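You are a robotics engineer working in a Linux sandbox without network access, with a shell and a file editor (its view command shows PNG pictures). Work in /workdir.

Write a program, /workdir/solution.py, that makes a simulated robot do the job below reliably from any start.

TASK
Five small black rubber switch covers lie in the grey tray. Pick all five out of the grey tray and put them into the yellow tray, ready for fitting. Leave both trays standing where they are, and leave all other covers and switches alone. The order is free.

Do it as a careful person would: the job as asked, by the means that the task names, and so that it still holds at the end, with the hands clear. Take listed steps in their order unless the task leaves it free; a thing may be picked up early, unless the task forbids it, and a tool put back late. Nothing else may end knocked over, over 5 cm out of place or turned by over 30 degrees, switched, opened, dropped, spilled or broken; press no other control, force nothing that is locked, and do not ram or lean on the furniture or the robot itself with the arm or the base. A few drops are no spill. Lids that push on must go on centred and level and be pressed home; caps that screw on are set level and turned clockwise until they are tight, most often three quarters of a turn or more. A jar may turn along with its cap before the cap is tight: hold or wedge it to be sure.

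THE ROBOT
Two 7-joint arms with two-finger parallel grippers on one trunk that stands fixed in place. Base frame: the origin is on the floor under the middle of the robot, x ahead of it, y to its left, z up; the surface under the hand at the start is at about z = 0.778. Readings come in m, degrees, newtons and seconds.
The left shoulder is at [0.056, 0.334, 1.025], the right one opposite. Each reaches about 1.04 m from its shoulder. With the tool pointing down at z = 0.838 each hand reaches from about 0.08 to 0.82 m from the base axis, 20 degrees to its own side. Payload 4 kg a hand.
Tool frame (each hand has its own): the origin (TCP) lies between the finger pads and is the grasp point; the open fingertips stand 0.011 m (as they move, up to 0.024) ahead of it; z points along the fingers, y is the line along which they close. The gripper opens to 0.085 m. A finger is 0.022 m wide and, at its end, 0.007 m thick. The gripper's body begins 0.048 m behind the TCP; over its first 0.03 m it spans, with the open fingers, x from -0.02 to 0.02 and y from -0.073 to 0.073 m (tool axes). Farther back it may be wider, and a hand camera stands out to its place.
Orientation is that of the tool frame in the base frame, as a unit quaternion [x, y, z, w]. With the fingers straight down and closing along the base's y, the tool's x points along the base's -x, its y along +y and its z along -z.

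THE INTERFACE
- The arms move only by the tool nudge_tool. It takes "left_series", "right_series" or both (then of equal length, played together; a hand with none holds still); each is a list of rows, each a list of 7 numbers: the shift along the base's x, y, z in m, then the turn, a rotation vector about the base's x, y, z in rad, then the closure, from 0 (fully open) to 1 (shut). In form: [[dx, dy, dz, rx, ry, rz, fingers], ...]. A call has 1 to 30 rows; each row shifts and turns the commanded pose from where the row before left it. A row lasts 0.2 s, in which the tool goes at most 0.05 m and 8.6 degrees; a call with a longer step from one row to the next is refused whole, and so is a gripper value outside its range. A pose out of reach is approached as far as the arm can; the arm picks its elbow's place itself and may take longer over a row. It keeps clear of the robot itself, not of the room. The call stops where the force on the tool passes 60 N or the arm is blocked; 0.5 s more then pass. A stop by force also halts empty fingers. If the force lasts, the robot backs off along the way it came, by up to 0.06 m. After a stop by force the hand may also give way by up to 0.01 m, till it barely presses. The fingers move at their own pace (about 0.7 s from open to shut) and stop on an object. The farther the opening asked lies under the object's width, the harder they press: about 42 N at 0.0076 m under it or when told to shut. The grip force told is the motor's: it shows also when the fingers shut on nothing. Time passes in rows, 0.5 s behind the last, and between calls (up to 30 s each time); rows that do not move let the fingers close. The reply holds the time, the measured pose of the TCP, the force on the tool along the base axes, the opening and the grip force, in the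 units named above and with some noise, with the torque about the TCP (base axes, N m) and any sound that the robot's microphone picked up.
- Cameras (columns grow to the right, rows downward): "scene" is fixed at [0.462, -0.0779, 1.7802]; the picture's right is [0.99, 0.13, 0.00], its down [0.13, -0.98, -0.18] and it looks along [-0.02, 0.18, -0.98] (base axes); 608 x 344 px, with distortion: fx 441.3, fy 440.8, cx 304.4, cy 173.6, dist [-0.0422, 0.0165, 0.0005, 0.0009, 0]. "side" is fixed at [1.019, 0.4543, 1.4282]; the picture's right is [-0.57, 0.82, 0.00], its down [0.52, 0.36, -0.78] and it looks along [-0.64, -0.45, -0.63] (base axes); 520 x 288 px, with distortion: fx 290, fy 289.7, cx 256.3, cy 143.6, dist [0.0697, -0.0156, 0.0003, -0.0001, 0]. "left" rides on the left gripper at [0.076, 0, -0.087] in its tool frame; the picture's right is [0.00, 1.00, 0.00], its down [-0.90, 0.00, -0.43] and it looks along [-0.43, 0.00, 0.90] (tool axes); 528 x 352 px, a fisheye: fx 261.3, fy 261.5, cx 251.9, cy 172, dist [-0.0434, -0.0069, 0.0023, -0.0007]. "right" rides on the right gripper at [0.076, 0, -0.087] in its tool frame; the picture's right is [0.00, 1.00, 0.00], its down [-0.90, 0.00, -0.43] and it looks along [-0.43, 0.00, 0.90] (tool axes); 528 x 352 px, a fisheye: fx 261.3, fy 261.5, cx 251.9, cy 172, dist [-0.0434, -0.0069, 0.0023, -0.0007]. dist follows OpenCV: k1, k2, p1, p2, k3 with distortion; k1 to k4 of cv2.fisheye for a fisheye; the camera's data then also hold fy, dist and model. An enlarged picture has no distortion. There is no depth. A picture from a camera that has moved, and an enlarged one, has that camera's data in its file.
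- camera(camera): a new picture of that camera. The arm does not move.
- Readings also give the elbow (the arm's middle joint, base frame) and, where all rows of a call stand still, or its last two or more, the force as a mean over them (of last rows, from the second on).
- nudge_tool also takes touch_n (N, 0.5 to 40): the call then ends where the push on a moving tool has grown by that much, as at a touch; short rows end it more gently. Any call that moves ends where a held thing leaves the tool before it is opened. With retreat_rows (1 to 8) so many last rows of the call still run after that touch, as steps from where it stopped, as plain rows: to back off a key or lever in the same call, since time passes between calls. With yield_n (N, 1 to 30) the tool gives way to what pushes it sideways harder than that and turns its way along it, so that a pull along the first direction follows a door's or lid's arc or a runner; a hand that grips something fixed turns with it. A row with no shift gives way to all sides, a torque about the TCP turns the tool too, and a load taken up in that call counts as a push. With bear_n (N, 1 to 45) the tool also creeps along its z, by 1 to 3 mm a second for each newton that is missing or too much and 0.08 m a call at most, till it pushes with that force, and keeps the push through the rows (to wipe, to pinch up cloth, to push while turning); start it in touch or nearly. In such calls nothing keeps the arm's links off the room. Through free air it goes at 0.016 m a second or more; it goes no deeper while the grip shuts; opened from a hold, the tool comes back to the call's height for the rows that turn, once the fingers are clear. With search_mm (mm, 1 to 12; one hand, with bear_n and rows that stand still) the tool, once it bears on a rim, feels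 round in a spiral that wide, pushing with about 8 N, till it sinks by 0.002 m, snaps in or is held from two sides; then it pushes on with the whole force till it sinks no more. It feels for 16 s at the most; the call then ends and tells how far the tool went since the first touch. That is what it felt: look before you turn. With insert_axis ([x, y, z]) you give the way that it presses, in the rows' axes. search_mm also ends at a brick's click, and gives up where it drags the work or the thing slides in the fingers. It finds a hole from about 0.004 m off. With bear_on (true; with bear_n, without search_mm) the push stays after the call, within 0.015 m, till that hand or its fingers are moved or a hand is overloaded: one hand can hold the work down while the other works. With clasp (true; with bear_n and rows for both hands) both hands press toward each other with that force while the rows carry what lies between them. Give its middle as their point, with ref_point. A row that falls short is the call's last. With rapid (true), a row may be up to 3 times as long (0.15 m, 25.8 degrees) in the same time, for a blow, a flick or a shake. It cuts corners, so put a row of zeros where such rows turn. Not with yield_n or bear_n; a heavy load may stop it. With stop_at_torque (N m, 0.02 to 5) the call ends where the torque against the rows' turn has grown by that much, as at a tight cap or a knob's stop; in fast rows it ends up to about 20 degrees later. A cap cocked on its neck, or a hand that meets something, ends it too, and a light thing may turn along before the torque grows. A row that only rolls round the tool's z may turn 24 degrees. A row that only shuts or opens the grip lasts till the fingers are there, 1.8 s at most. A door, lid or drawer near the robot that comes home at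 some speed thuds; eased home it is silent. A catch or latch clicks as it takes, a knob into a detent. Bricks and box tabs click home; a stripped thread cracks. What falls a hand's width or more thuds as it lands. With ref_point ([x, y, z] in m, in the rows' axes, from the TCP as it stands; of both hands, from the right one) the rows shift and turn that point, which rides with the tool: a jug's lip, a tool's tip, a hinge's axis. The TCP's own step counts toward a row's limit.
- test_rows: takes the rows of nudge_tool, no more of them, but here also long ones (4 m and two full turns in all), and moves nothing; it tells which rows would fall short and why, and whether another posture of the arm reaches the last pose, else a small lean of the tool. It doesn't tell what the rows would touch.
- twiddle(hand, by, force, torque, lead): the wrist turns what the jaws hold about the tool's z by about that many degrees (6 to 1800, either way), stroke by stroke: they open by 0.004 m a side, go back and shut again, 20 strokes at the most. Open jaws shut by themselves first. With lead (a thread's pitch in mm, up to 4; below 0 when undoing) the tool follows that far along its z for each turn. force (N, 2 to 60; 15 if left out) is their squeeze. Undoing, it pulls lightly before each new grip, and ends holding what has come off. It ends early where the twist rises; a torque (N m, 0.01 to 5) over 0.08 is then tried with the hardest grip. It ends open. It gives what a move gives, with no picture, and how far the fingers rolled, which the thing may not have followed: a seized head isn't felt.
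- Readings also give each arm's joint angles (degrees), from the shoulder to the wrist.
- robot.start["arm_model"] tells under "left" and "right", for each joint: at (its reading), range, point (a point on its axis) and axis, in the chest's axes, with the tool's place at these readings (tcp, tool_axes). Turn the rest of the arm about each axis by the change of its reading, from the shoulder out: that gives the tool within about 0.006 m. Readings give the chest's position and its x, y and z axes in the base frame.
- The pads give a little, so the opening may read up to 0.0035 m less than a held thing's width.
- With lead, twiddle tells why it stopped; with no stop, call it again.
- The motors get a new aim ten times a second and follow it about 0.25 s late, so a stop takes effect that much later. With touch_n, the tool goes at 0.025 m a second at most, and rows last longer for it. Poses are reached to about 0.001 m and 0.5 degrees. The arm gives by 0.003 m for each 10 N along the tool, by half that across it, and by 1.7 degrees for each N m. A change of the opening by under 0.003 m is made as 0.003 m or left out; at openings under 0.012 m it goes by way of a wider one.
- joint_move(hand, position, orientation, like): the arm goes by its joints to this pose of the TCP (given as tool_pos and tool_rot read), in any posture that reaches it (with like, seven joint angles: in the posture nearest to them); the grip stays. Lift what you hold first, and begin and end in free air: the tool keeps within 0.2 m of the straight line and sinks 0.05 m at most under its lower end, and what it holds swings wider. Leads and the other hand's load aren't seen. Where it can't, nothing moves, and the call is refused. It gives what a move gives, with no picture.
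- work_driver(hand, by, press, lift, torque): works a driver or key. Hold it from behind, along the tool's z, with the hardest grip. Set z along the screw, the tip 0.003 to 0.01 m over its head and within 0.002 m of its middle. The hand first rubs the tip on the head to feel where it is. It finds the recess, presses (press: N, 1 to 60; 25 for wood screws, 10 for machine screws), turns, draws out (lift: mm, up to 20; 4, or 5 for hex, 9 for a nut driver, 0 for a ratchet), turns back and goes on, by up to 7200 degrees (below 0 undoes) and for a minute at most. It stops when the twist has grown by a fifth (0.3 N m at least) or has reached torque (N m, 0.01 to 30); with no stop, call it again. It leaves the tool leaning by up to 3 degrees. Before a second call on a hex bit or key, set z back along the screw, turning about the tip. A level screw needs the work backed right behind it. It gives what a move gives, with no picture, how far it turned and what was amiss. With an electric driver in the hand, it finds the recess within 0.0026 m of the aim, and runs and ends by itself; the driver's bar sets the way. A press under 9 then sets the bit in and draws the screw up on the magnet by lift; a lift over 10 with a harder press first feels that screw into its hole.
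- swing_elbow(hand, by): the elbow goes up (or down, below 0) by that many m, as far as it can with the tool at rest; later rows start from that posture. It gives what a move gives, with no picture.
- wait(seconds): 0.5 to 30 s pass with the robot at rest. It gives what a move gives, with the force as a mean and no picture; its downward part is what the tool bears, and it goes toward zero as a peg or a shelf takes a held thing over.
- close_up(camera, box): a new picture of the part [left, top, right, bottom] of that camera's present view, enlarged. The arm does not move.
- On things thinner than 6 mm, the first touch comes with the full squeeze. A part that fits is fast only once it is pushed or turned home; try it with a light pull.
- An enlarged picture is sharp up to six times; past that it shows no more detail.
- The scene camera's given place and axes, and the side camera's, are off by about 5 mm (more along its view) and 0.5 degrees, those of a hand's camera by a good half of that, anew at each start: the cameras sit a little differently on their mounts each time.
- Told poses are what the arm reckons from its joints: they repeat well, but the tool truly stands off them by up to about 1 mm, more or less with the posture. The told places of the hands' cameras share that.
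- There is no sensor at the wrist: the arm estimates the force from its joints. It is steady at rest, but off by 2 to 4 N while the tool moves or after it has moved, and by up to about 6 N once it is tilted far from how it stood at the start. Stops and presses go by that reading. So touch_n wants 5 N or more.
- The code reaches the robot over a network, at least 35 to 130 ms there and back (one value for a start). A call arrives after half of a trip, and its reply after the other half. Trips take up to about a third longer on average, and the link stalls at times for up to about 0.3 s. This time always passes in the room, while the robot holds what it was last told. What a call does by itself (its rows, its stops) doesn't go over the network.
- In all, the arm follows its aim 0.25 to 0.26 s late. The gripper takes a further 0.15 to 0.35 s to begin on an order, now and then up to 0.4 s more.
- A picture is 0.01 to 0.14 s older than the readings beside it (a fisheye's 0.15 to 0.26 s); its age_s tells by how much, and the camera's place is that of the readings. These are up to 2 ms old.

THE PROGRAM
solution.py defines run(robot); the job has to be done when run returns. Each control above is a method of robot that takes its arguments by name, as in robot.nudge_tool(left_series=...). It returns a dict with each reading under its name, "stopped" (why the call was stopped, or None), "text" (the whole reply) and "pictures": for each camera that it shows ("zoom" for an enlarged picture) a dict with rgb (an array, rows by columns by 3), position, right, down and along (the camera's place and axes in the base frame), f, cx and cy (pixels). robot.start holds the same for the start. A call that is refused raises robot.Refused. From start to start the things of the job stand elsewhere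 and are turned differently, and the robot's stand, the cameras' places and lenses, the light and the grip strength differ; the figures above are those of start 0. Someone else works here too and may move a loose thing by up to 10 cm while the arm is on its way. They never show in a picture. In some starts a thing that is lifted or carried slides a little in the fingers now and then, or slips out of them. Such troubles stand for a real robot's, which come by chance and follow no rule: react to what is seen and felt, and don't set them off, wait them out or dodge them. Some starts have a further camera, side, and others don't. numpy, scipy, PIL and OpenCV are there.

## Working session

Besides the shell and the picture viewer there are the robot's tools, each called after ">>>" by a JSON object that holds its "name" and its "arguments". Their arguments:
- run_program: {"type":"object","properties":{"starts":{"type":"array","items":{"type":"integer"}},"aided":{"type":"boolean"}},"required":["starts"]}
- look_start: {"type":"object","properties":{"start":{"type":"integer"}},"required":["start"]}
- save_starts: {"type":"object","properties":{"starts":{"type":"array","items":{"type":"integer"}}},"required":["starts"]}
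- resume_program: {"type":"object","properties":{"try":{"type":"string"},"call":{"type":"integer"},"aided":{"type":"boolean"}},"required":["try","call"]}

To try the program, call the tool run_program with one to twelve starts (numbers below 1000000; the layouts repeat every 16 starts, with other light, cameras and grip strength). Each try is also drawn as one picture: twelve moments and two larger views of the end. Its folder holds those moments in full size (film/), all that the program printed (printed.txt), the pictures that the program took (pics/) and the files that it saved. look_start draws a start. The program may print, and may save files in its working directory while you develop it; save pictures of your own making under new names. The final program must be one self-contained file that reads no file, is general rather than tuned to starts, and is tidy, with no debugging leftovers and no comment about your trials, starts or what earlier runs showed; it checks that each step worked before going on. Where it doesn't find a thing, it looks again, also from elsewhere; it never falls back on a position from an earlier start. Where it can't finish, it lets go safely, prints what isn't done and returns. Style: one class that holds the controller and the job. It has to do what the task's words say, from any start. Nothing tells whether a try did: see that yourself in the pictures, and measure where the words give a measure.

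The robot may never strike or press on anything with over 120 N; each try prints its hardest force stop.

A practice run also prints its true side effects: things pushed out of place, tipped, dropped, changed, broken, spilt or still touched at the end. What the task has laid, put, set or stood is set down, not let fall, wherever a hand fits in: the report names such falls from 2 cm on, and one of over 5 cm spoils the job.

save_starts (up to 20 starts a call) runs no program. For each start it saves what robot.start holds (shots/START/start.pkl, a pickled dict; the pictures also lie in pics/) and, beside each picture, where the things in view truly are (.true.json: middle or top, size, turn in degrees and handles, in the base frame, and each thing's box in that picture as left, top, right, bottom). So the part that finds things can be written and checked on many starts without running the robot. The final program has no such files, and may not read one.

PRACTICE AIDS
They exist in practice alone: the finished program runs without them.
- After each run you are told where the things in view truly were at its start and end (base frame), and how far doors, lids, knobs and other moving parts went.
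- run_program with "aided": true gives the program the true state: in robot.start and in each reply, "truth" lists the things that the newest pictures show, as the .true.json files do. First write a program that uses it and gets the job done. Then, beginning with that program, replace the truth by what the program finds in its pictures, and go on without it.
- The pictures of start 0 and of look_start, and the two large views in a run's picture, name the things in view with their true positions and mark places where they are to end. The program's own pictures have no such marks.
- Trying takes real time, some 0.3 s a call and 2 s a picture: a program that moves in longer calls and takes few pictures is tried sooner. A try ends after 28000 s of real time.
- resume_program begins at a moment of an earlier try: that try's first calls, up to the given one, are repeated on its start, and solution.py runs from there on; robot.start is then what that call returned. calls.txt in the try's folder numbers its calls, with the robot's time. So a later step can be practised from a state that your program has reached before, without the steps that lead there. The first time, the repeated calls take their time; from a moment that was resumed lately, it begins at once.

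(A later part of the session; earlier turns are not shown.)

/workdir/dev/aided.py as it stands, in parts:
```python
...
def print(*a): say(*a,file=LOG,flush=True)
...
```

>>> {"name": "run_program", "arguments": {"starts": [3,4,5,6,7,8,10,12,13,15], "aided": true}}

```text
start 3: the program ran to its end; ended at 132 s after 78 calls; force stops 0; side effects: new rubber cover was let fall 5 cm into its place; picture: runs/007_start3/film.png
truly, at the start (base frame, m): new rubber cover middle [0.691, 0.068, 0.79], turned -133.0 degrees; yellow rework tray middle [0.438, -0.089, 0.8], turned -36.0 degrees; new rubber cover middle [0.706, 0.121, 0.79], turned -135.0 degrees; new rubber cover middle [0.647, 0.055, 0.79], turned -133.0 degrees; new rubber cover middle [0.743, 0.084, 0.79], turned -135.0 degrees; new rubber cover middle [0.684, 0.013, 0.79], turned -135.0 degrees; parts scale tare button middle [0.597, -0.349, 0.799], slid to -0.0 (shut 0.0, open 0.002); green OK tray middle [0.682, -0.138, 0.802], turned -135.0 degrees; tester's air valve middle [0.85, -0.221, 0.968], turned to 90.0 degrees (shut 0.0, open 90.0); parts scale middle [0.697, -0.371, 0.789], turned -135.0 degrees; count reset button middle [0.905, -0.177, 0.968], slid to -0.0 (shut 0.0, open 0.004); grey counting tray middle [0.7, 0.078, 0.8], turned -135.0 degrees
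truly, at the end (base frame, m): new rubber cover middle [0.491, -0.097, 0.79], turned 144.0 degrees; yellow rework tray middle [0.439, -0.09, 0.8], turned -36.0 degrees; new rubber cover middle [0.462, -0.139, 0.79], turned 144.0 degrees; new rubber cover middle [0.386, -0.083, 0.79], turned 144.0 degrees; new rubber cover middle [0.417, -0.042, 0.79], turned 144.0 degrees; new rubber cover middle [0.636, -0.051, 0.788], turned 114.0 degrees; cover's boot middle [0.397, -0.091, 0.8], slid to 0.0 (shut 0.0, open 0.004); cover's boot middle [0.428, -0.05, 0.8], slid to 0.0 (shut 0.0, open 0.004); cover's boot middle [0.502, -0.105, 0.8], slid to 0.0 (shut 0.0, open 0.004); cover's boot middle [0.473, -0.147, 0.8], slid to 0.0 (shut 0.0, open 0.004); cover's boot middle [0.634, -0.067, 0.783], slid to 0.0 (shut 0.0, open 0.004); green OK tray middle [0.682, -0.138, 0.802], turned -135.0 degrees; grey counting tray middle [0.699, 0.078, 0.8], turned -135.0 degrees; parts scale tare button middle [0.597, -0.349, 0.799], slid to -0.0 (shut 0.0, open 0.002)
truly, parts that move: parts scale tare button slides from 0 (shut) to 2 (open) mm: -0 at the start, -0 to -0 on the way, -0 at the end; tester's air valve turns from 0 (shut) to 90 (open) degrees: 90 at the start, 90 to 90 on the way, 90 at the end; count reset button slides from 0 (shut) to 4 (open) mm: -0 at the start, -0 to -0 on the way, -0 at the end; cover's boot slides from 0 (shut) to 4 (open) mm: 0 at the start, 0 to 0 on the way, 0 at the end
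SLID [0.0008 0.0011 0.0029] 2 
STOP 85.8 stopped in row 7 (left hand): the force on the tool changed by as much [ 0.4615 -0.138   0.8116]
STOP 122.2 stopped in row 4 (left hand): the held thing left the tool; the comman [ 0.626  -0.0097  0.869 ]
FALLEN [0.636, -0.051, 0.788] 114.0 121 [0.1358 0.0467]
END [([0.046, 0.025], 0), ([0.047, -0.026], 0), ([-0.047, -0.025], 0), ([-0.046, 0.026], 0), ([0.136, 0.147], 121)]

start 4: the program ran to its end; ended at 127 s after 78 calls; force stops 0; side effects: cover was dropped, not set down; new rubber cover was let fall 3 cm into its place; new rubber cover was let fall 5 cm into its place; picture: runs/007_start4/film.png
truly, at the start (base frame, m): new rubber cover middle [0.691, 0.068, 0.79], turned -133.0 degrees; yellow rework tray middle [0.447, -0.124, 0.8], turned 47.0 degrees; new rubber cover middle [0.706, 0.12, 0.79], turned -135.0 degrees; new rubber cover middle [0.647, 0.055, 0.79], turned -133.0 degrees; new rubber cover middle [0.743, 0.084, 0.79], turned -135.0 degrees; new rubber cover middle [0.684, 0.013, 0.79], turned -135.0 degrees; green OK tray middle [0.682, -0.138, 0.802], turned -135.0 degrees; parts scale tare button middle [0.597, -0.349, 0.799], slid to -0.0 (shut 0.0, open 0.002); tester's air valve middle [0.85, -0.221, 0.968], turned to 90.0 degrees (shut 0.0, open 90.0); parts scale middle [0.697, -0.371, 0.789], turned -135.0 degrees; grey counting tray middle [0.7, 0.078, 0.8], turned -135.0 degrees; count reset button middle [0.905, -0.177, 0.968], slid to -0.0 (shut 0.0, open 0.004); start button middle [0.955, -0.128, 0.968], slid to -0.0 (shut 0.0, open 0.004)
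truly, at the end (base frame, m): new rubber cover middle [0.459, -0.073, 0.79], turned 47.0 degrees; yellow rework tray middle [0.446, -0.125, 0.8], turned 47.0 degrees; new rubber cover middle [0.392, -0.129, 0.791], turned 15.0 degrees; new rubber cover middle [0.433, -0.178, 0.79], turned 47.0 degrees; new rubber cover middle [0.496, -0.11, 0.79], turned 47.0 degrees; new rubber cover middle [0.561, -0.045, 0.786], turned -168.0 degrees; cover's boot middle [0.449, -0.083, 0.8], slid to 0.0 (shut 0.0, open 0.004); cover's boot middle [0.376, -0.13, 0.786], slid to 0.0 (shut 0.0, open 0.004); cover's boot middle [0.487, -0.12, 0.8], slid to 0.0 (shut 0.0, open 0.004); cover's boot middle [0.423, -0.188, 0.8], slid to 0.0 (shut 0.0, open 0.004); cover's boot middle [0.574, -0.042, 0.796], slid to 0.0 (shut 0.0, open 0.004); green OK tray middle [0.682, -0.138, 0.802], turned -135.0 degrees; parts scale tare button middle [0.597, -0.349, 0.799], slid to -0.0 (shut 0.0, open 0.002); grey counting tray middle [0.7, 0.075, 0.8], turned -135.0 degrees; parts scale middle [0.697, -0.371, 0.789], turned -135.0 degrees
truly, parts that move: parts scale tare button slides from 0 (shut) to 2 (open) mm: -0 at the start, -0 to -0 on the way, -0 at the end; tester's air valve turns from 0 (shut) to 90 (open) degrees: 90 at the start, 90 to 90 on the way, 90 at the end; count reset button slides from 0 (shut) to 4 (open) mm: -0 at the start, -0 to -0 on the way, -0 at the end; start button slides from 0 (shut) to 4 (open) mm: -0 at the start, -0 to -0 on the way, -0 at the end; cover's boot slides from 0 (shut) to 4 (open) mm: 0 at the start, 0 to 0 on the way, 0 at the end
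STOP 103.7 stopped in row 22 (left hand): the held thing left the tool; the comma [ 0.4224 -0.1179  0.8594]
STOP 118.9 stopped in row 7 (left hand): the held thing left the tool; the comman [ 0.5161 -0.0718  0.8713]
FALLEN [0.561, -0.045, 0.786] -168.0 0 [ 0.1831 -0.0134]
END [([0.047, 0.026], 0), ([-0.04, 0.037], 152), ([-0.048, -0.027], 0), ([0.045, -0.026], 0), ([0.137, -0.03], 0)]

start 5: the program ran to its end; ended at 121 s after 78 calls; force stops 0; side effects: cover was dropped, not set down; new rubber cover was let fall 5 cm into its place; picture: runs/007_start5/film.png
truly, at the start (base frame, m): new rubber cover middle [0.691, 0.068, 0.79], turned -133.0 degrees; yellow rework tray middle [0.38, -0.105, 0.8], turned -109.0 degrees; new rubber cover middle [0.706, 0.121, 0.79], turned -135.0 degrees; new rubber cover middle [0.647, 0.055, 0.79], turned -133.0 degrees; new rubber cover middle [0.743, 0.084, 0.79], turned -135.0 degrees; new rubber cover middle [0.684, 0.013, 0.79], turned -135.0 degrees; grey counting tray middle [0.7, 0.078, 0.8], turned -135.0 degrees
truly, at the end (base frame, m): new rubber cover middle [0.39, -0.159, 0.79], turned 71.0 degrees; yellow rework tray middle [0.38, -0.105, 0.8], turned -109.0 degrees; new rubber cover middle [0.421, -0.069, 0.79], turned 71.0 degrees; new rubber cover middle [0.371, -0.052, 0.79], turned 71.0 degrees; new rubber cover middle [0.34, -0.14, 0.79], turned 71.0 degrees; new rubber cover middle [0.6, -0.039, 0.786], turned 42.0 degrees; cover's boot middle [0.366, -0.065, 0.8], slid to 0.0 (shut 0.0, open 0.004); cover's boot middle [0.336, -0.153, 0.8], slid to 0.0 (shut 0.0, open 0.004); cover's boot middle [0.416, -0.082, 0.8], slid to 0.0 (shut 0.0, open 0.004); cover's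 boot middle [0.385, -0.172, 0.8], slid to 0.0 (shut 0.0, open 0.004); green OK tray middle [0.682, -0.138, 0.802], turned -135.0 degrees; parts scale tare button middle [0.597, -0.349, 0.799], slid to -0.0 (shut 0.0, open 0.002); grey counting tray middle [0.7, 0.078, 0.8], turned -135.0 degrees
truly, parts that move: parts scale tare button slides from 0 (shut) to 2 (open) mm: -0 at the start, -0 to -0 on the way, -0 at the end; cover's boot slides from 0 (shut) to 4 (open) mm: 0 at the start, 0 to 0.1 on the way, 0 at the end; start button slides from 0 (shut) to 4 (open) mm: -0 at the start, -0 to -0 on the way, -0 at the end; count reset button slides from 0 (shut) to 4 (open) mm: -0 at the start, -0 to -0 on the way, -0 at the end; tester's air valve turns from 0 (shut) to 90 (open) degrees: 90 at the start, 90 to 90 on the way, 90 at the end; switch plunger slides from 0 (shut) to 8 (open) mm: 0.1 at the start, 0.1 to 0.1 on the way, 0.1 at the end
STOP 113.5 stopped in row 4 (left hand): the held thing left the tool; the comman [ 0.603  -0.0088  0.8705]
FALLEN [0.6, -0.039, 0.786] 42.0 161 [0.1534 0.012 ]
END [([0.048, 0.027], 0), ([-0.047, 0.027], 0), ([-0.047, -0.026], 0), ([0.046, -0.026], 0), ([-0.134, 0.187], 161)]

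start 6: the program ran to its end; ended at 129 s after 75 calls; force stops 0; side effects: none; picture: runs/007_start6/film.png
truly, at the start (base frame, m): new rubber cover middle [0.656, 0.033, 0.79], turned -133.0 degrees; yellow rework tray middle [0.443, -0.015, 0.8], turned 126.0 degrees; new rubber cover middle [0.67, 0.085, 0.79], turned -135.0 degrees; new rubber cover middle [0.612, 0.02, 0.79], turned -133.0 degrees; new rubber cover middle [0.707, 0.048, 0.79], turned -135.0 degrees; new rubber cover middle [0.649, -0.022, 0.79], turned -135.0 degrees; green OK tray middle [0.647, -0.173, 0.802], turned -135.0 degrees; cover's boot middle [0.621, 0.03, 0.8], slid to 0.0 (shut 0.0, open 0.004); cover's boot middle [0.659, -0.012, 0.8], slid to 0.0 (shut 0.0, open 0.004); cover's boot middle [0.665, 0.043, 0.8], slid to 0.0 (shut 0.0, open 0.004); grey counting tray middle [0.665, 0.043, 0.8], turned -135.0 degrees; parts scale tare button middle [0.562, -0.385, 0.799], slid to -0.0 (shut 0.0, open 0.002); tester's air valve middle [0.815, -0.256, 0.968], turned to 90.0 degrees (shut 0.0, open 90.0); cover's boot middle [0.68, 0.095, 0.8], slid to 0.0 (shut 0.0, open 0.004); cover's boot middle [0.717, 0.058, 0.8], slid to 0.0 (shut 0.0, open 0.004); count reset button middle [0.87, -0.212, 0.968], slid to -0.0 (shut 0.0, open 0.004)
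truly, at the end (base frame, m): new rubber cover middle [0.394, 0.008, 0.79], turned 126.0 degrees; yellow rework tray middle [0.444, -0.017, 0.8], turned 126.0 degrees; new rubber cover middle [0.45, -0.069, 0.79], turned 126.0 degrees; new rubber cover middle [0.492, -0.039, 0.79], turned 126.0 degrees; new rubber cover middle [0.436, 0.038, 0.79], turned 126.0 degrees; new rubber cover middle [0.443, -0.016, 0.79], turned -54.0 degrees; cover's boot middle [0.403, -0.003, 0.8], slid to 0.0 (shut 0.0, open 0.004); cover's boot middle [0.445, 0.027, 0.8], slid to 0.0 (shut 0.0, open 0.004); cover's boot middle [0.435, -0.004, 0.8], slid to 0.0 (shut 0.0, open 0.004); cover's boot middle [0.458, -0.08, 0.8], slid to 0.0 (shut 0.0, open 0.004); cover's boot middle [0.5, -0.05, 0.8], slid to 0.0 (shut 0.0, open 0.004); grey counting tray middle [0.666, 0.043, 0.8], turned -135.0 degrees; green OK tray middle [0.647, -0.173, 0.802], turned -135.0 degrees; rubber cover middle [0.824, 0.026, 0.791], turned -135.0 degrees; covered door switch middle [0.836, 0.014, 0.791], turned -135.0 degrees
truly, parts that move: cover's boot slides from 0 (shut) to 4 (open) mm: 0 at the start, 0 to 0 on the way, 0 at the end; parts scale tare button slides from 0 (shut) to 2 (open) mm: -0 at the start, -0 to -0 on the way, -0 at the end; tester's air valve turns from 0 (shut) to 90 (open) degrees: 90 at the start, 90 to 90 on the way, 90 at the end; count reset button slides from 0 (shut) to 4 (open) mm: -0 at the start, -0 to -0 on the way, -0 at the end
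SLID [-0.0009 -0.0004  0.003 ] 2 
STOP 42.4 stopped in row 7 (left hand): the force on the tool changed by as much [0.3941 0.0077 0.8122]
STOP 103.3 stopped in row 7 (left hand): the force on the tool changed by as much [ 0.45   -0.0691  0.8093]
STOP 121.8 stopped in row 7 (left hand): the force on the tool changed by as much [ 0.4351 -0.0047  0.8203]
END [([0.05, 0.026], 0), ([-0.046, 0.026], 0), ([-0.046, -0.026], 0), ([0.049, -0.026], 0), ([0.001, 0.0], 0)]

start 7: the program ran to its end; ended at 115 s after 75 calls; force stops 0; side effects: none; picture: runs/007_start7/film.png
truly, at the start (base frame, m): new rubber cover middle [0.691, 0.068, 0.79], turned -133.0 degrees; yellow rework tray middle [0.448, 0.073, 0.8], turned 35.0 degrees; new rubber cover middle [0.706, 0.121, 0.79], turned -135.0 degrees; new rubber cover middle [0.647, 0.055, 0.79], turned -133.0 degrees; new rubber cover middle [0.743, 0.084, 0.79], turned -135.0 degrees; new rubber cover middle [0.684, 0.013, 0.79], turned -135.0 degrees; parts scale tare button middle [0.597, -0.349, 0.799], slid to -0.0 (shut 0.0, open 0.002); green OK tray middle [0.682, -0.138, 0.802], turned -135.0 degrees; grey counting tray middle [0.7, 0.078, 0.8], turned -135.0 degrees
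truly, at the end (base frame, m): new rubber cover middle [0.471, 0.121, 0.79], turned -145.0 degrees; yellow rework tray middle [0.448, 0.073, 0.8], turned 35.0 degrees; new rubber cover middle [0.502, 0.078, 0.79], turned -145.0 degrees; new rubber cover middle [0.425, 0.025, 0.79], turned -145.0 degrees; new rubber cover middle [0.394, 0.067, 0.79], turned -146.0 degrees; new rubber cover middle [0.449, 0.074, 0.79], turned -144.0 degrees; cover's boot middle [0.406, 0.075, 0.8], slid to 0.0 (shut 0.0, open 0.004); cover's boot middle [0.46, 0.082, 0.8], slid to 0.0 (shut 0.0, open 0.004); cover's boot middle [0.482, 0.129, 0.8], slid to 0.0 (shut 0.0, open 0.004); cover's boot middle [0.436, 0.033, 0.8], slid to 0.0 (shut 0.0, open 0.004); cover's boot middle [0.513, 0.085, 0.8], slid to 0.0 (shut 0.0, open 0.004); grey counting tray middle [0.701, 0.078, 0.8], turned -135.0 degrees; green OK tray middle [0.682, -0.138, 0.802], turned -135.0 degrees
truly, parts that move: parts scale tare button slides from 0 (shut) to 2 (open) mm: -0 at the start, -0 to -0 on the way, -0 at the end; cover's boot slides from 0 (shut) to 4 (open) mm: 0 at the start, 0 to 0 on the way, 0 at the end; tester's power switch turns from 0 (shut) to 90 (open) degrees: 90 at the start, 90 to 90 on the way, 90 at the end
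END [([0.046, 0.026], 0), ([0.047, -0.027], 0), ([-0.046, -0.026], 0), ([-0.048, 0.026], 0), ([0.001, 0.0], 0)]

start 8: the program ran to its end; ended at 124 s after 75 calls; force stops 0; side effects: none; picture: runs/007_start8/film.png
truly, at the start (base frame, m): new rubber cover middle [0.726, 0.103, 0.79], turned -133.0 degrees; yellow rework tray middle [0.537, 0.0, 0.8], turned -11.0 degrees; new rubber cover middle [0.741, 0.156, 0.79], turned -135.0 degrees; new rubber cover middle [0.682, 0.091, 0.79], turned -133.0 degrees; new rubber cover middle [0.778, 0.119, 0.79], turned -135.0 degrees; new rubber cover middle [0.72, 0.048, 0.79], turned -135.0 degrees; green OK tray middle [0.718, -0.103, 0.802], turned -135.0 degrees; grey counting tray middle [0.735, 0.113, 0.8], turned -135.0 degrees; parts scale tare button middle [0.632, -0.314, 0.799], slid to -0.0 (shut 0.0, open 0.002)
truly, at the end (base frame, m): new rubber cover middle [0.59, 0.016, 0.79], turned 169.0 degrees; yellow rework tray middle [0.537, 0.001, 0.8], turned -11.0 degrees; new rubber cover middle [0.578, -0.035, 0.79], turned 169.0 degrees; new rubber cover middle [0.486, -0.016, 0.79], turned 169.0 degrees; new rubber cover middle [0.496, 0.035, 0.79], turned 169.0 degrees; new rubber cover middle [0.537, 0.0, 0.79], turned 169.0 degrees; cover's boot middle [0.509, 0.032, 0.8], slid to 0.0 (shut 0.0, open 0.004); cover's boot middle [0.5, -0.019, 0.8], slid to 0.0 (shut 0.0, open 0.004); cover's boot middle [0.551, -0.003, 0.8], slid to 0.0 (shut 0.0, open 0.004); cover's boot middle [0.591, -0.038, 0.8], slid to 0.0 (shut 0.0, open 0.004); cover's boot middle [0.603, 0.013, 0.8], slid to 0.0 (shut 0.0, open 0.004); green OK tray middle [0.718, -0.103, 0.802],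 turned -135.0 degrees; grey counting tray middle [0.736, 0.112, 0.8], turned -135.0 degrees; parts scale tare button middle [0.632, -0.314, 0.799], slid to -0.0 (shut 0.0, open 0.002); rubber cover middle [0.895, 0.097, 0.791], turned -135.0 degrees; parts scale middle [0.732, -0.336, 0.789], turned -135.0 degrees
truly, parts that move: parts scale tare button slides from 0 (shut) to 2 (open) mm: -0 at the start, -0 to -0 on the way, -0 at the end; cover's boot slides from 0 (shut) to 4 (open) mm: 0 at the start, 0 to 0 on the way, 0 at the end; tester's air valve turns from 0 (shut) to 90 (open) degrees: 90 at the start, 90 to 90 on the way, 90 at the end; count reset button slides from 0 (shut) to 4 (open) mm: -0 at the start, -0 to -0 on the way, -0 at the end
END [([0.049, 0.025], 0), ([0.047, -0.028], 0), ([-0.047, -0.026], 0), ([-0.047, 0.026], 0), ([0.0, -0.001], 0)]

start 10: the program ran to its end; ended at 126 s after 75 calls; force stops 0; side effects: none; picture: runs/007_start10/film.png
truly, at the start (base frame, m): new rubber cover middle [0.691, 0.068, 0.79], turned -133.0 degrees; yellow rework tray middle [0.448, -0.133, 0.8], turned -151.0 degrees; new rubber cover middle [0.706, 0.121, 0.79], turned -135.0 degrees; new rubber cover middle [0.647, 0.055, 0.79], turned -133.0 degrees; new rubber cover middle [0.743, 0.084, 0.79], turned -135.0 degrees; new rubber cover middle [0.684, 0.013, 0.79], turned -135.0 degrees; parts scale tare button middle [0.597, -0.349, 0.799], slid to -0.0 (shut 0.0, open 0.002); grey counting tray middle [0.7, 0.078, 0.8], turned -135.0 degrees; green OK tray middle [0.682, -0.138, 0.802], turned -135.0 degrees
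truly, at the end (base frame, m): new rubber cover middle [0.42, -0.178, 0.79], turned -151.0 degrees; yellow rework tray middle [0.449, -0.133, 0.8], turned -151.0 degrees; new rubber cover middle [0.396, -0.134, 0.79], turned -151.0 degrees; new rubber cover middle [0.477, -0.087, 0.79], turned -151.0 degrees; new rubber cover middle [0.501, -0.134, 0.79], turned -151.0 degrees; new rubber cover middle [0.449, -0.133, 0.79], turned -151.0 degrees; cover's boot middle [0.408, -0.128, 0.8], slid to 0.0 (shut 0.0, open 0.004); cover's boot middle [0.461, -0.126, 0.8], slid to 0.0 (shut 0.0, open 0.004); cover's boot middle [0.489, -0.081, 0.8], slid to 0.0 (shut 0.0, open 0.004); cover's boot middle [0.432, -0.171, 0.8], slid to 0.0 (shut 0.0, open 0.004); cover's boot middle [0.513, -0.127, 0.8], slid to 0.0 (shut 0.0, open 0.004); green OK tray middle [0.682, -0.138, 0.802], turned -135.0 degrees; parts scale tare button middle [0.597, -0.349, 0.799], slid to -0.0 (shut 0.0, open 0.002); grey counting tray middle [0.699, 0.077, 0.8], turned -135.0 degrees; parts scale middle [0.697, -0.371, 0.789], turned -135.0 degrees
truly, parts that move: parts scale tare button slides from 0 (shut) to 2 (open) mm: -0 at the start, -0 to -0 on the way, -0 at the end; cover's boot slides from 0 (shut) to 4 (open) mm: 0 at the start, 0 to 0 on the way, 0 at the end; tester's air valve turns from 0 (shut) to 90 (open) degrees: 90 at the start, 90 to 90 on the way, 90 at the end; count reset button slides from 0 (shut) to 4 (open) mm: -0 at the start, -0 to -0 on the way, -0 at the end
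SLID [-0.0014 -0.0001  0.0029] 4 
END [([0.047, 0.025], 0), ([0.047, -0.025], 0), ([-0.047, -0.027], 0), ([-0.045, 0.026], 0), ([0.0, 0.0], 0)]

start 12: the program ran to its end; ended at 125 s after 75 calls; force stops 0; side effects: none; picture: runs/007_start12/film.png
truly, at the start (base frame, m): new rubber cover middle [0.691, 0.068, 0.79], turned -133.0 degrees; yellow rework tray middle [0.426, -0.059, 0.8], turned -132.0 degrees; new rubber cover middle [0.706, 0.121, 0.79], turned -135.0 degrees; new rubber cover middle [0.647, 0.055, 0.79], turned -133.0 degrees; new rubber cover middle [0.743, 0.084, 0.79], turned -135.0 degrees; new rubber cover middle [0.684, 0.013, 0.79], turned -135.0 degrees; parts scale tare button middle [0.597, -0.349, 0.799], slid to -0.0 (shut 0.0, open 0.002); green OK tray middle [0.682, -0.138, 0.802], turned -135.0 degrees; grey counting tray middle [0.7, 0.078, 0.8], turned -135.0 degrees; tester's air valve middle [0.85, -0.221, 0.968], turned to 90.0 degrees (shut 0.0, open 90.0); parts scale middle [0.697, -0.371, 0.789], turned -135.0 degrees
truly, at the end (base frame, m): new rubber cover middle [0.414, -0.112, 0.79], turned 48.0 degrees; yellow rework tray middle [0.427, -0.06, 0.8], turned -132.0 degrees; new rubber cover middle [0.376, -0.077, 0.79], turned 49.0 degrees; new rubber cover middle [0.438, -0.009, 0.79], turned -132.0 degrees; new rubber cover middle [0.477, -0.043, 0.79], turned -132.0 degrees; new rubber cover middle [0.427, -0.059, 0.79], turned -132.0 degrees; cover's boot middle [0.436, -0.049, 0.8], slid to 0.0 (shut 0.0, open 0.004); cover's boot middle [0.447, 0.002, 0.8], slid to 0.0 (shut 0.0, open 0.004); cover's boot middle [0.367, -0.088, 0.8], slid to 0.0 (shut 0.0, open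 0.004); cover's boot middle [0.486, -0.032, 0.8], slid to 0.0 (shut 0.0, open 0.004); cover's boot middle [0.405, -0.122, 0.8], slid to 0.0 (shut 0.0, open 0.004); green OK tray middle [0.682, -0.138, 0.802], turned -135.0 degrees; grey counting tray middle [0.699, 0.079, 0.8], turned -135.0 degrees; parts scale tare button middle [0.597, -0.349, 0.799], slid to -0.0 (shut 0.0, open 0.002)
truly, parts that move: parts scale tare button slides from 0 (shut) to 2 (open) mm: -0 at the start, -0 to -0 on the way, -0 at the end; tester's air valve turns from 0 (shut) to 90 (open) degrees: 90 at the start, 90 to 90 on the way, 90 at the end; cover's boot slides from 0 (shut) to 4 (open) mm: 0 at the start, 0 to 0 on the way, 0 at the end; count reset button slides from 0 (shut) to 4 (open) mm: -0 at the start, -0 to -0 on the way, -0 at the end; start button slides from 0 (shut) to 4 (open) mm: -0 at the start, -0 to -0 on the way, -0 at the end
END [([0.047, 0.025], 0), ([0.047, -0.027], 0), ([-0.045, -0.026], 0), ([-0.046, 0.026], 0), ([-0.001, -0.001], 0)]

start 13: the program ran to its end; ended at 128 s after 75 calls; force stops 0; side effects: none; picture: runs/007_start13/film.png
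truly, at the start (base frame, m): new rubber cover middle [0.691, 0.068, 0.79], turned -133.0 degrees; yellow rework tray middle [0.473, -0.012, 0.8], turned -63.0 degrees; new rubber cover middle [0.706, 0.121, 0.79], turned -135.0 degrees; new rubber cover middle [0.647, 0.055, 0.79], turned -133.0 degrees; new rubber cover middle [0.743, 0.084, 0.79], turned -135.0 degrees; new rubber cover middle [0.684, 0.013, 0.79], turned -135.0 degrees; parts scale tare button middle [0.597, -0.349, 0.799], slid to -0.0 (shut 0.0, open 0.002); green OK tray middle [0.682, -0.138, 0.802], turned -135.0 degrees; cover's boot middle [0.656, 0.065, 0.8], slid to 0.0 (shut 0.0, open 0.004); tester's air valve middle [0.85, -0.221, 0.968], turned to 90.0 degrees (shut 0.0, open 90.0); parts scale middle [0.697, -0.371, 0.789], turned -135.0 degrees; grey counting tray middle [0.7, 0.078, 0.8], turned -135.0 degrees; cover's boot middle [0.716, 0.13, 0.8], slid to 0.0 (shut 0.0, open 0.004)
truly, at the end (base frame, m): new rubber cover middle [0.518, -0.042, 0.79], turned 117.0 degrees; yellow rework tray middle [0.473, -0.012, 0.8], turned -63.0 degrees; new rubber cover middle [0.475, 0.041, 0.79], turned 118.0 degrees; new rubber cover middle [0.428, 0.02, 0.79], turned 117.0 degrees; new rubber cover middle [0.472, -0.067, 0.79], turned 117.0 degrees; new rubber cover middle [0.474, -0.012, 0.79], turned -63.0 degrees; cover's boot middle [0.434, 0.007, 0.8], slid to 0.0 (shut 0.0, open 0.004); cover's boot middle [0.481, 0.028, 0.8], slid to 0.0 (shut 0.0, open 0.004); cover's boot middle [0.467, 0.0, 0.8], slid to 0.0 (shut 0.0, open 0.004); cover's boot middle [0.524, -0.055, 0.8], slid to 0.0 (shut 0.0, open 0.004); cover's boot middle [0.478, -0.079, 0.8], slid to 0.0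 (shut 0.0, open 0.004); grey counting tray middle [0.699, 0.077, 0.8], turned -135.0 degrees; green OK tray middle [0.682, -0.138, 0.802], turned -135.0 degrees; parts scale tare button middle [0.597, -0.349, 0.799], slid to -0.0 (shut 0.0, open 0.002); rubber cover middle [0.86, 0.062, 0.791], turned -135.0 degrees; covered door switch middle [0.871, 0.05, 0.791], turned -135.0 degrees
truly, parts that move: parts scale tare button slides from 0 (shut) to 2 (open) mm: -0 at the start, -0 to -0 on the way, -0 at the end; cover's boot slides from 0 (shut) to 4 (open) mm: 0 at the start, 0 to 0 on the way, 0 at the end; tester's air valve turns from 0 (shut) to 90 (open) degrees: 90 at the start, 90 to 90 on the way, 90 at the end
STOP 56.1 stopped in row 7 (left hand): the force on the tool changed by as much [0.4277 0.0185 0.8098]
STOP 102.2 stopped in row 7 (left hand): the force on the tool changed by as much [0.4739 0.0414 0.8101]
END [([0.047, 0.026], 0), ([-0.046, 0.026], 0), ([-0.049, -0.026], 0), ([0.049, -0.026], 0), ([0.0, 0.001], 0)]

start 15: the program ran to its end; ended at 128 s after 75 calls; force stops 0; side effects: none; picture: runs/007_start15/film.png
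truly, at the start (base frame, m): new rubber cover middle [0.726, 0.103, 0.79], turned -133.0 degrees; yellow rework tray middle [0.464, -0.143, 0.802], turned 149.0 degrees; new rubber cover middle [0.741, 0.156, 0.79], turned -135.0 degrees; new rubber cover middle [0.682, 0.091, 0.79], turned -133.0 degrees; new rubber cover middle [0.778, 0.119, 0.79], turned -135.0 degrees; new rubber cover middle [0.72, 0.048, 0.79], turned -135.0 degrees; cover's boot middle [0.751, 0.165, 0.8], slid to 0.0 (shut 0.0, open 0.004); parts scale tare button middle [0.632, -0.314, 0.799], slid to -0.0 (shut 0.0, open 0.002); grey counting tray middle [0.735, 0.113, 0.8], turned -135.0 degrees; green OK tray middle [0.718, -0.103, 0.802], turned -135.0 degrees
truly, at the end (base frame, m): new rubber cover middle [0.41, -0.142, 0.79], turned 148.0 degrees; yellow rework tray middle [0.464, -0.143, 0.802], turned 149.0 degrees; new rubber cover middle [0.491, -0.19, 0.791], turned 149.0 degrees; new rubber cover middle [0.518, -0.146, 0.791], turned 149.0 degrees; new rubber cover middle [0.438, -0.098, 0.79], turned 149.0 degrees; new rubber cover middle [0.464, -0.144, 0.791], turned 149.0 degrees; cover's boot middle [0.422, -0.149, 0.801], slid to 0.0 (shut 0.0, open 0.004); cover's boot middle [0.45, -0.105, 0.801], slid to 0.0 (shut 0.0, open 0.004); cover's boot middle [0.475, -0.151, 0.801], slid to 0.0 (shut 0.0, open 0.004); cover's boot middle [0.503, -0.197, 0.802], slid to 0.0 (shut 0.0, open 0.004); cover's boot middle [0.53, -0.153, 0.802], slid to 0.0 (shut 0.0, open 0.004); parts scale tare button middle [0.632, -0.314, 0.799], slid to -0.0 (shut 0.0, open 0.002); green OK tray middle [0.718, -0.103, 0.802], turned -135.0 degrees; parts scale middle [0.732, -0.336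, 0.789], turned -135.0 degrees; grey counting tray middle [0.736, 0.112, 0.8], turned -135.0 degrees
truly, parts that move: cover's boot slides from 0 (shut) to 4 (open) mm: 0 at the start, 0 to 0 on the way, 0 at the end; parts scale tare button slides from 0 (shut) to 2 (open) mm: -0 at the start, -0 to -0 on the way, -0 at the end; count reset button slides from 0 (shut) to 4 (open) mm: -0 at the start, -0 to -0 on the way, -0 at the end; start button slides from 0 (shut) to 4 (open) mm: -0 at the start, -0 to -0 on the way, -0 at the end; tester's air valve turns from 0 (shut) to 90 (open) degrees: 90 at the start, 90 to 90 on the way, 90 at the end
STOP 57.0 stopped in row 7 (left hand): the force on the tool changed by as much [ 0.5176 -0.1447  0.8113]
STOP 100.3 stopped in row 7 (left hand): the force on the tool changed by as much [ 0.4916 -0.1899  0.8114]
END [([0.047, 0.027], 1), ([-0.047, 0.026], 1), ([-0.048, -0.025], 1), ([0.045, -0.025], 1), ([-0.001, 0.001], 1)]
```

```bash
cd /workdir; cat > dev/util.py <<'E'
import numpy as np, cv2, pickle, glob
from scipy.spatial.transform import Rotation as Rot
np.set_printoptions(precision=4, suppress=True, linewidth=170)
def load(pattern, tags):
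    out=[]
    for r in sorted(glob.glob(pattern)):
        for i,e in enumerate(pickle.load(open(r+'/log.pkl','rb'))):
            if e['tag'] in tags: e['run']=r.split('/')[-1]; e['i']=i; out.append(e)
    return out
def tile(ims,cols,path):
    H=max(i.shape[0] for i in ims); W=max(i.shape[1] for i in ims)
    ims=[np.pad(i if i.ndim==3 else np.dstack([i]*3),((0,H-i.shape[0]),(0,W-i.shape[1]),(0,0))) for i in ims]
    while len(ims)%cols: ims.append(ims[0]*0)
    cv2.imwrite(path,np.vstack([np.hstack(ims[i:i+cols]) for i in range(0,len(ims),cols)])[:,:,::-1])
E
python3 - <<'E'
import sys; sys.path.insert(0,'dev')
from util import *
L=load('runs/007*',['greyz'])
first={}
for e in L: first.setdefault(e['run'],e)
tile([cv2.resize(e['pic']['rgb'],(400,400),interpolation=cv2.INTER_AREA) for e in first.values()]+[cv2.resize(e['pic']['rgb'],(400,400),interpolation=cv2.INTER_AREA) for e in load('runs/007_start[45]',['end'])],4,'dev/t.png')
e=L[0]; p=e['pic']; print({k:v for k,v in p.items() if k!='rgb'})
R=Rot.from_quat(e['cur']['left_tool_rot']); print(R.inv().apply(p['position']-e['cur']['left_tool_pos']),R.inv().apply(p['along']))
ims=[]
for e in list(first.values())[:4]:
    im=e['pic']['rgb']; c=np.hstack([im[390:,10:150],im[390:,378:518]]); c=(255*(c/255.)**0.6).astype(np.uint8)
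    ims.append(cv2.resize(c,None,fx=2.8,fy=2.8,interpolation=cv2.INTER_CUBIC))
tile(ims,2,'dev/t2.png')
E
```

```text
{'position': array([0.7021, 0.0779, 1.0209]), 'right': array([-0.71  , -0.7041,  0.0061]), 'down': array([-0.6834,  0.6913,  0.2347]), 'along': array([-0.1696,  0.1625, -0.9721]), 'f': 380.9, 'cx': 263.5, 'cy': 363.5, 'age_s': 0.171}
[ 0.0766 -0.0009 -0.0858] [-0.4296 -0.001   0.9031]
```

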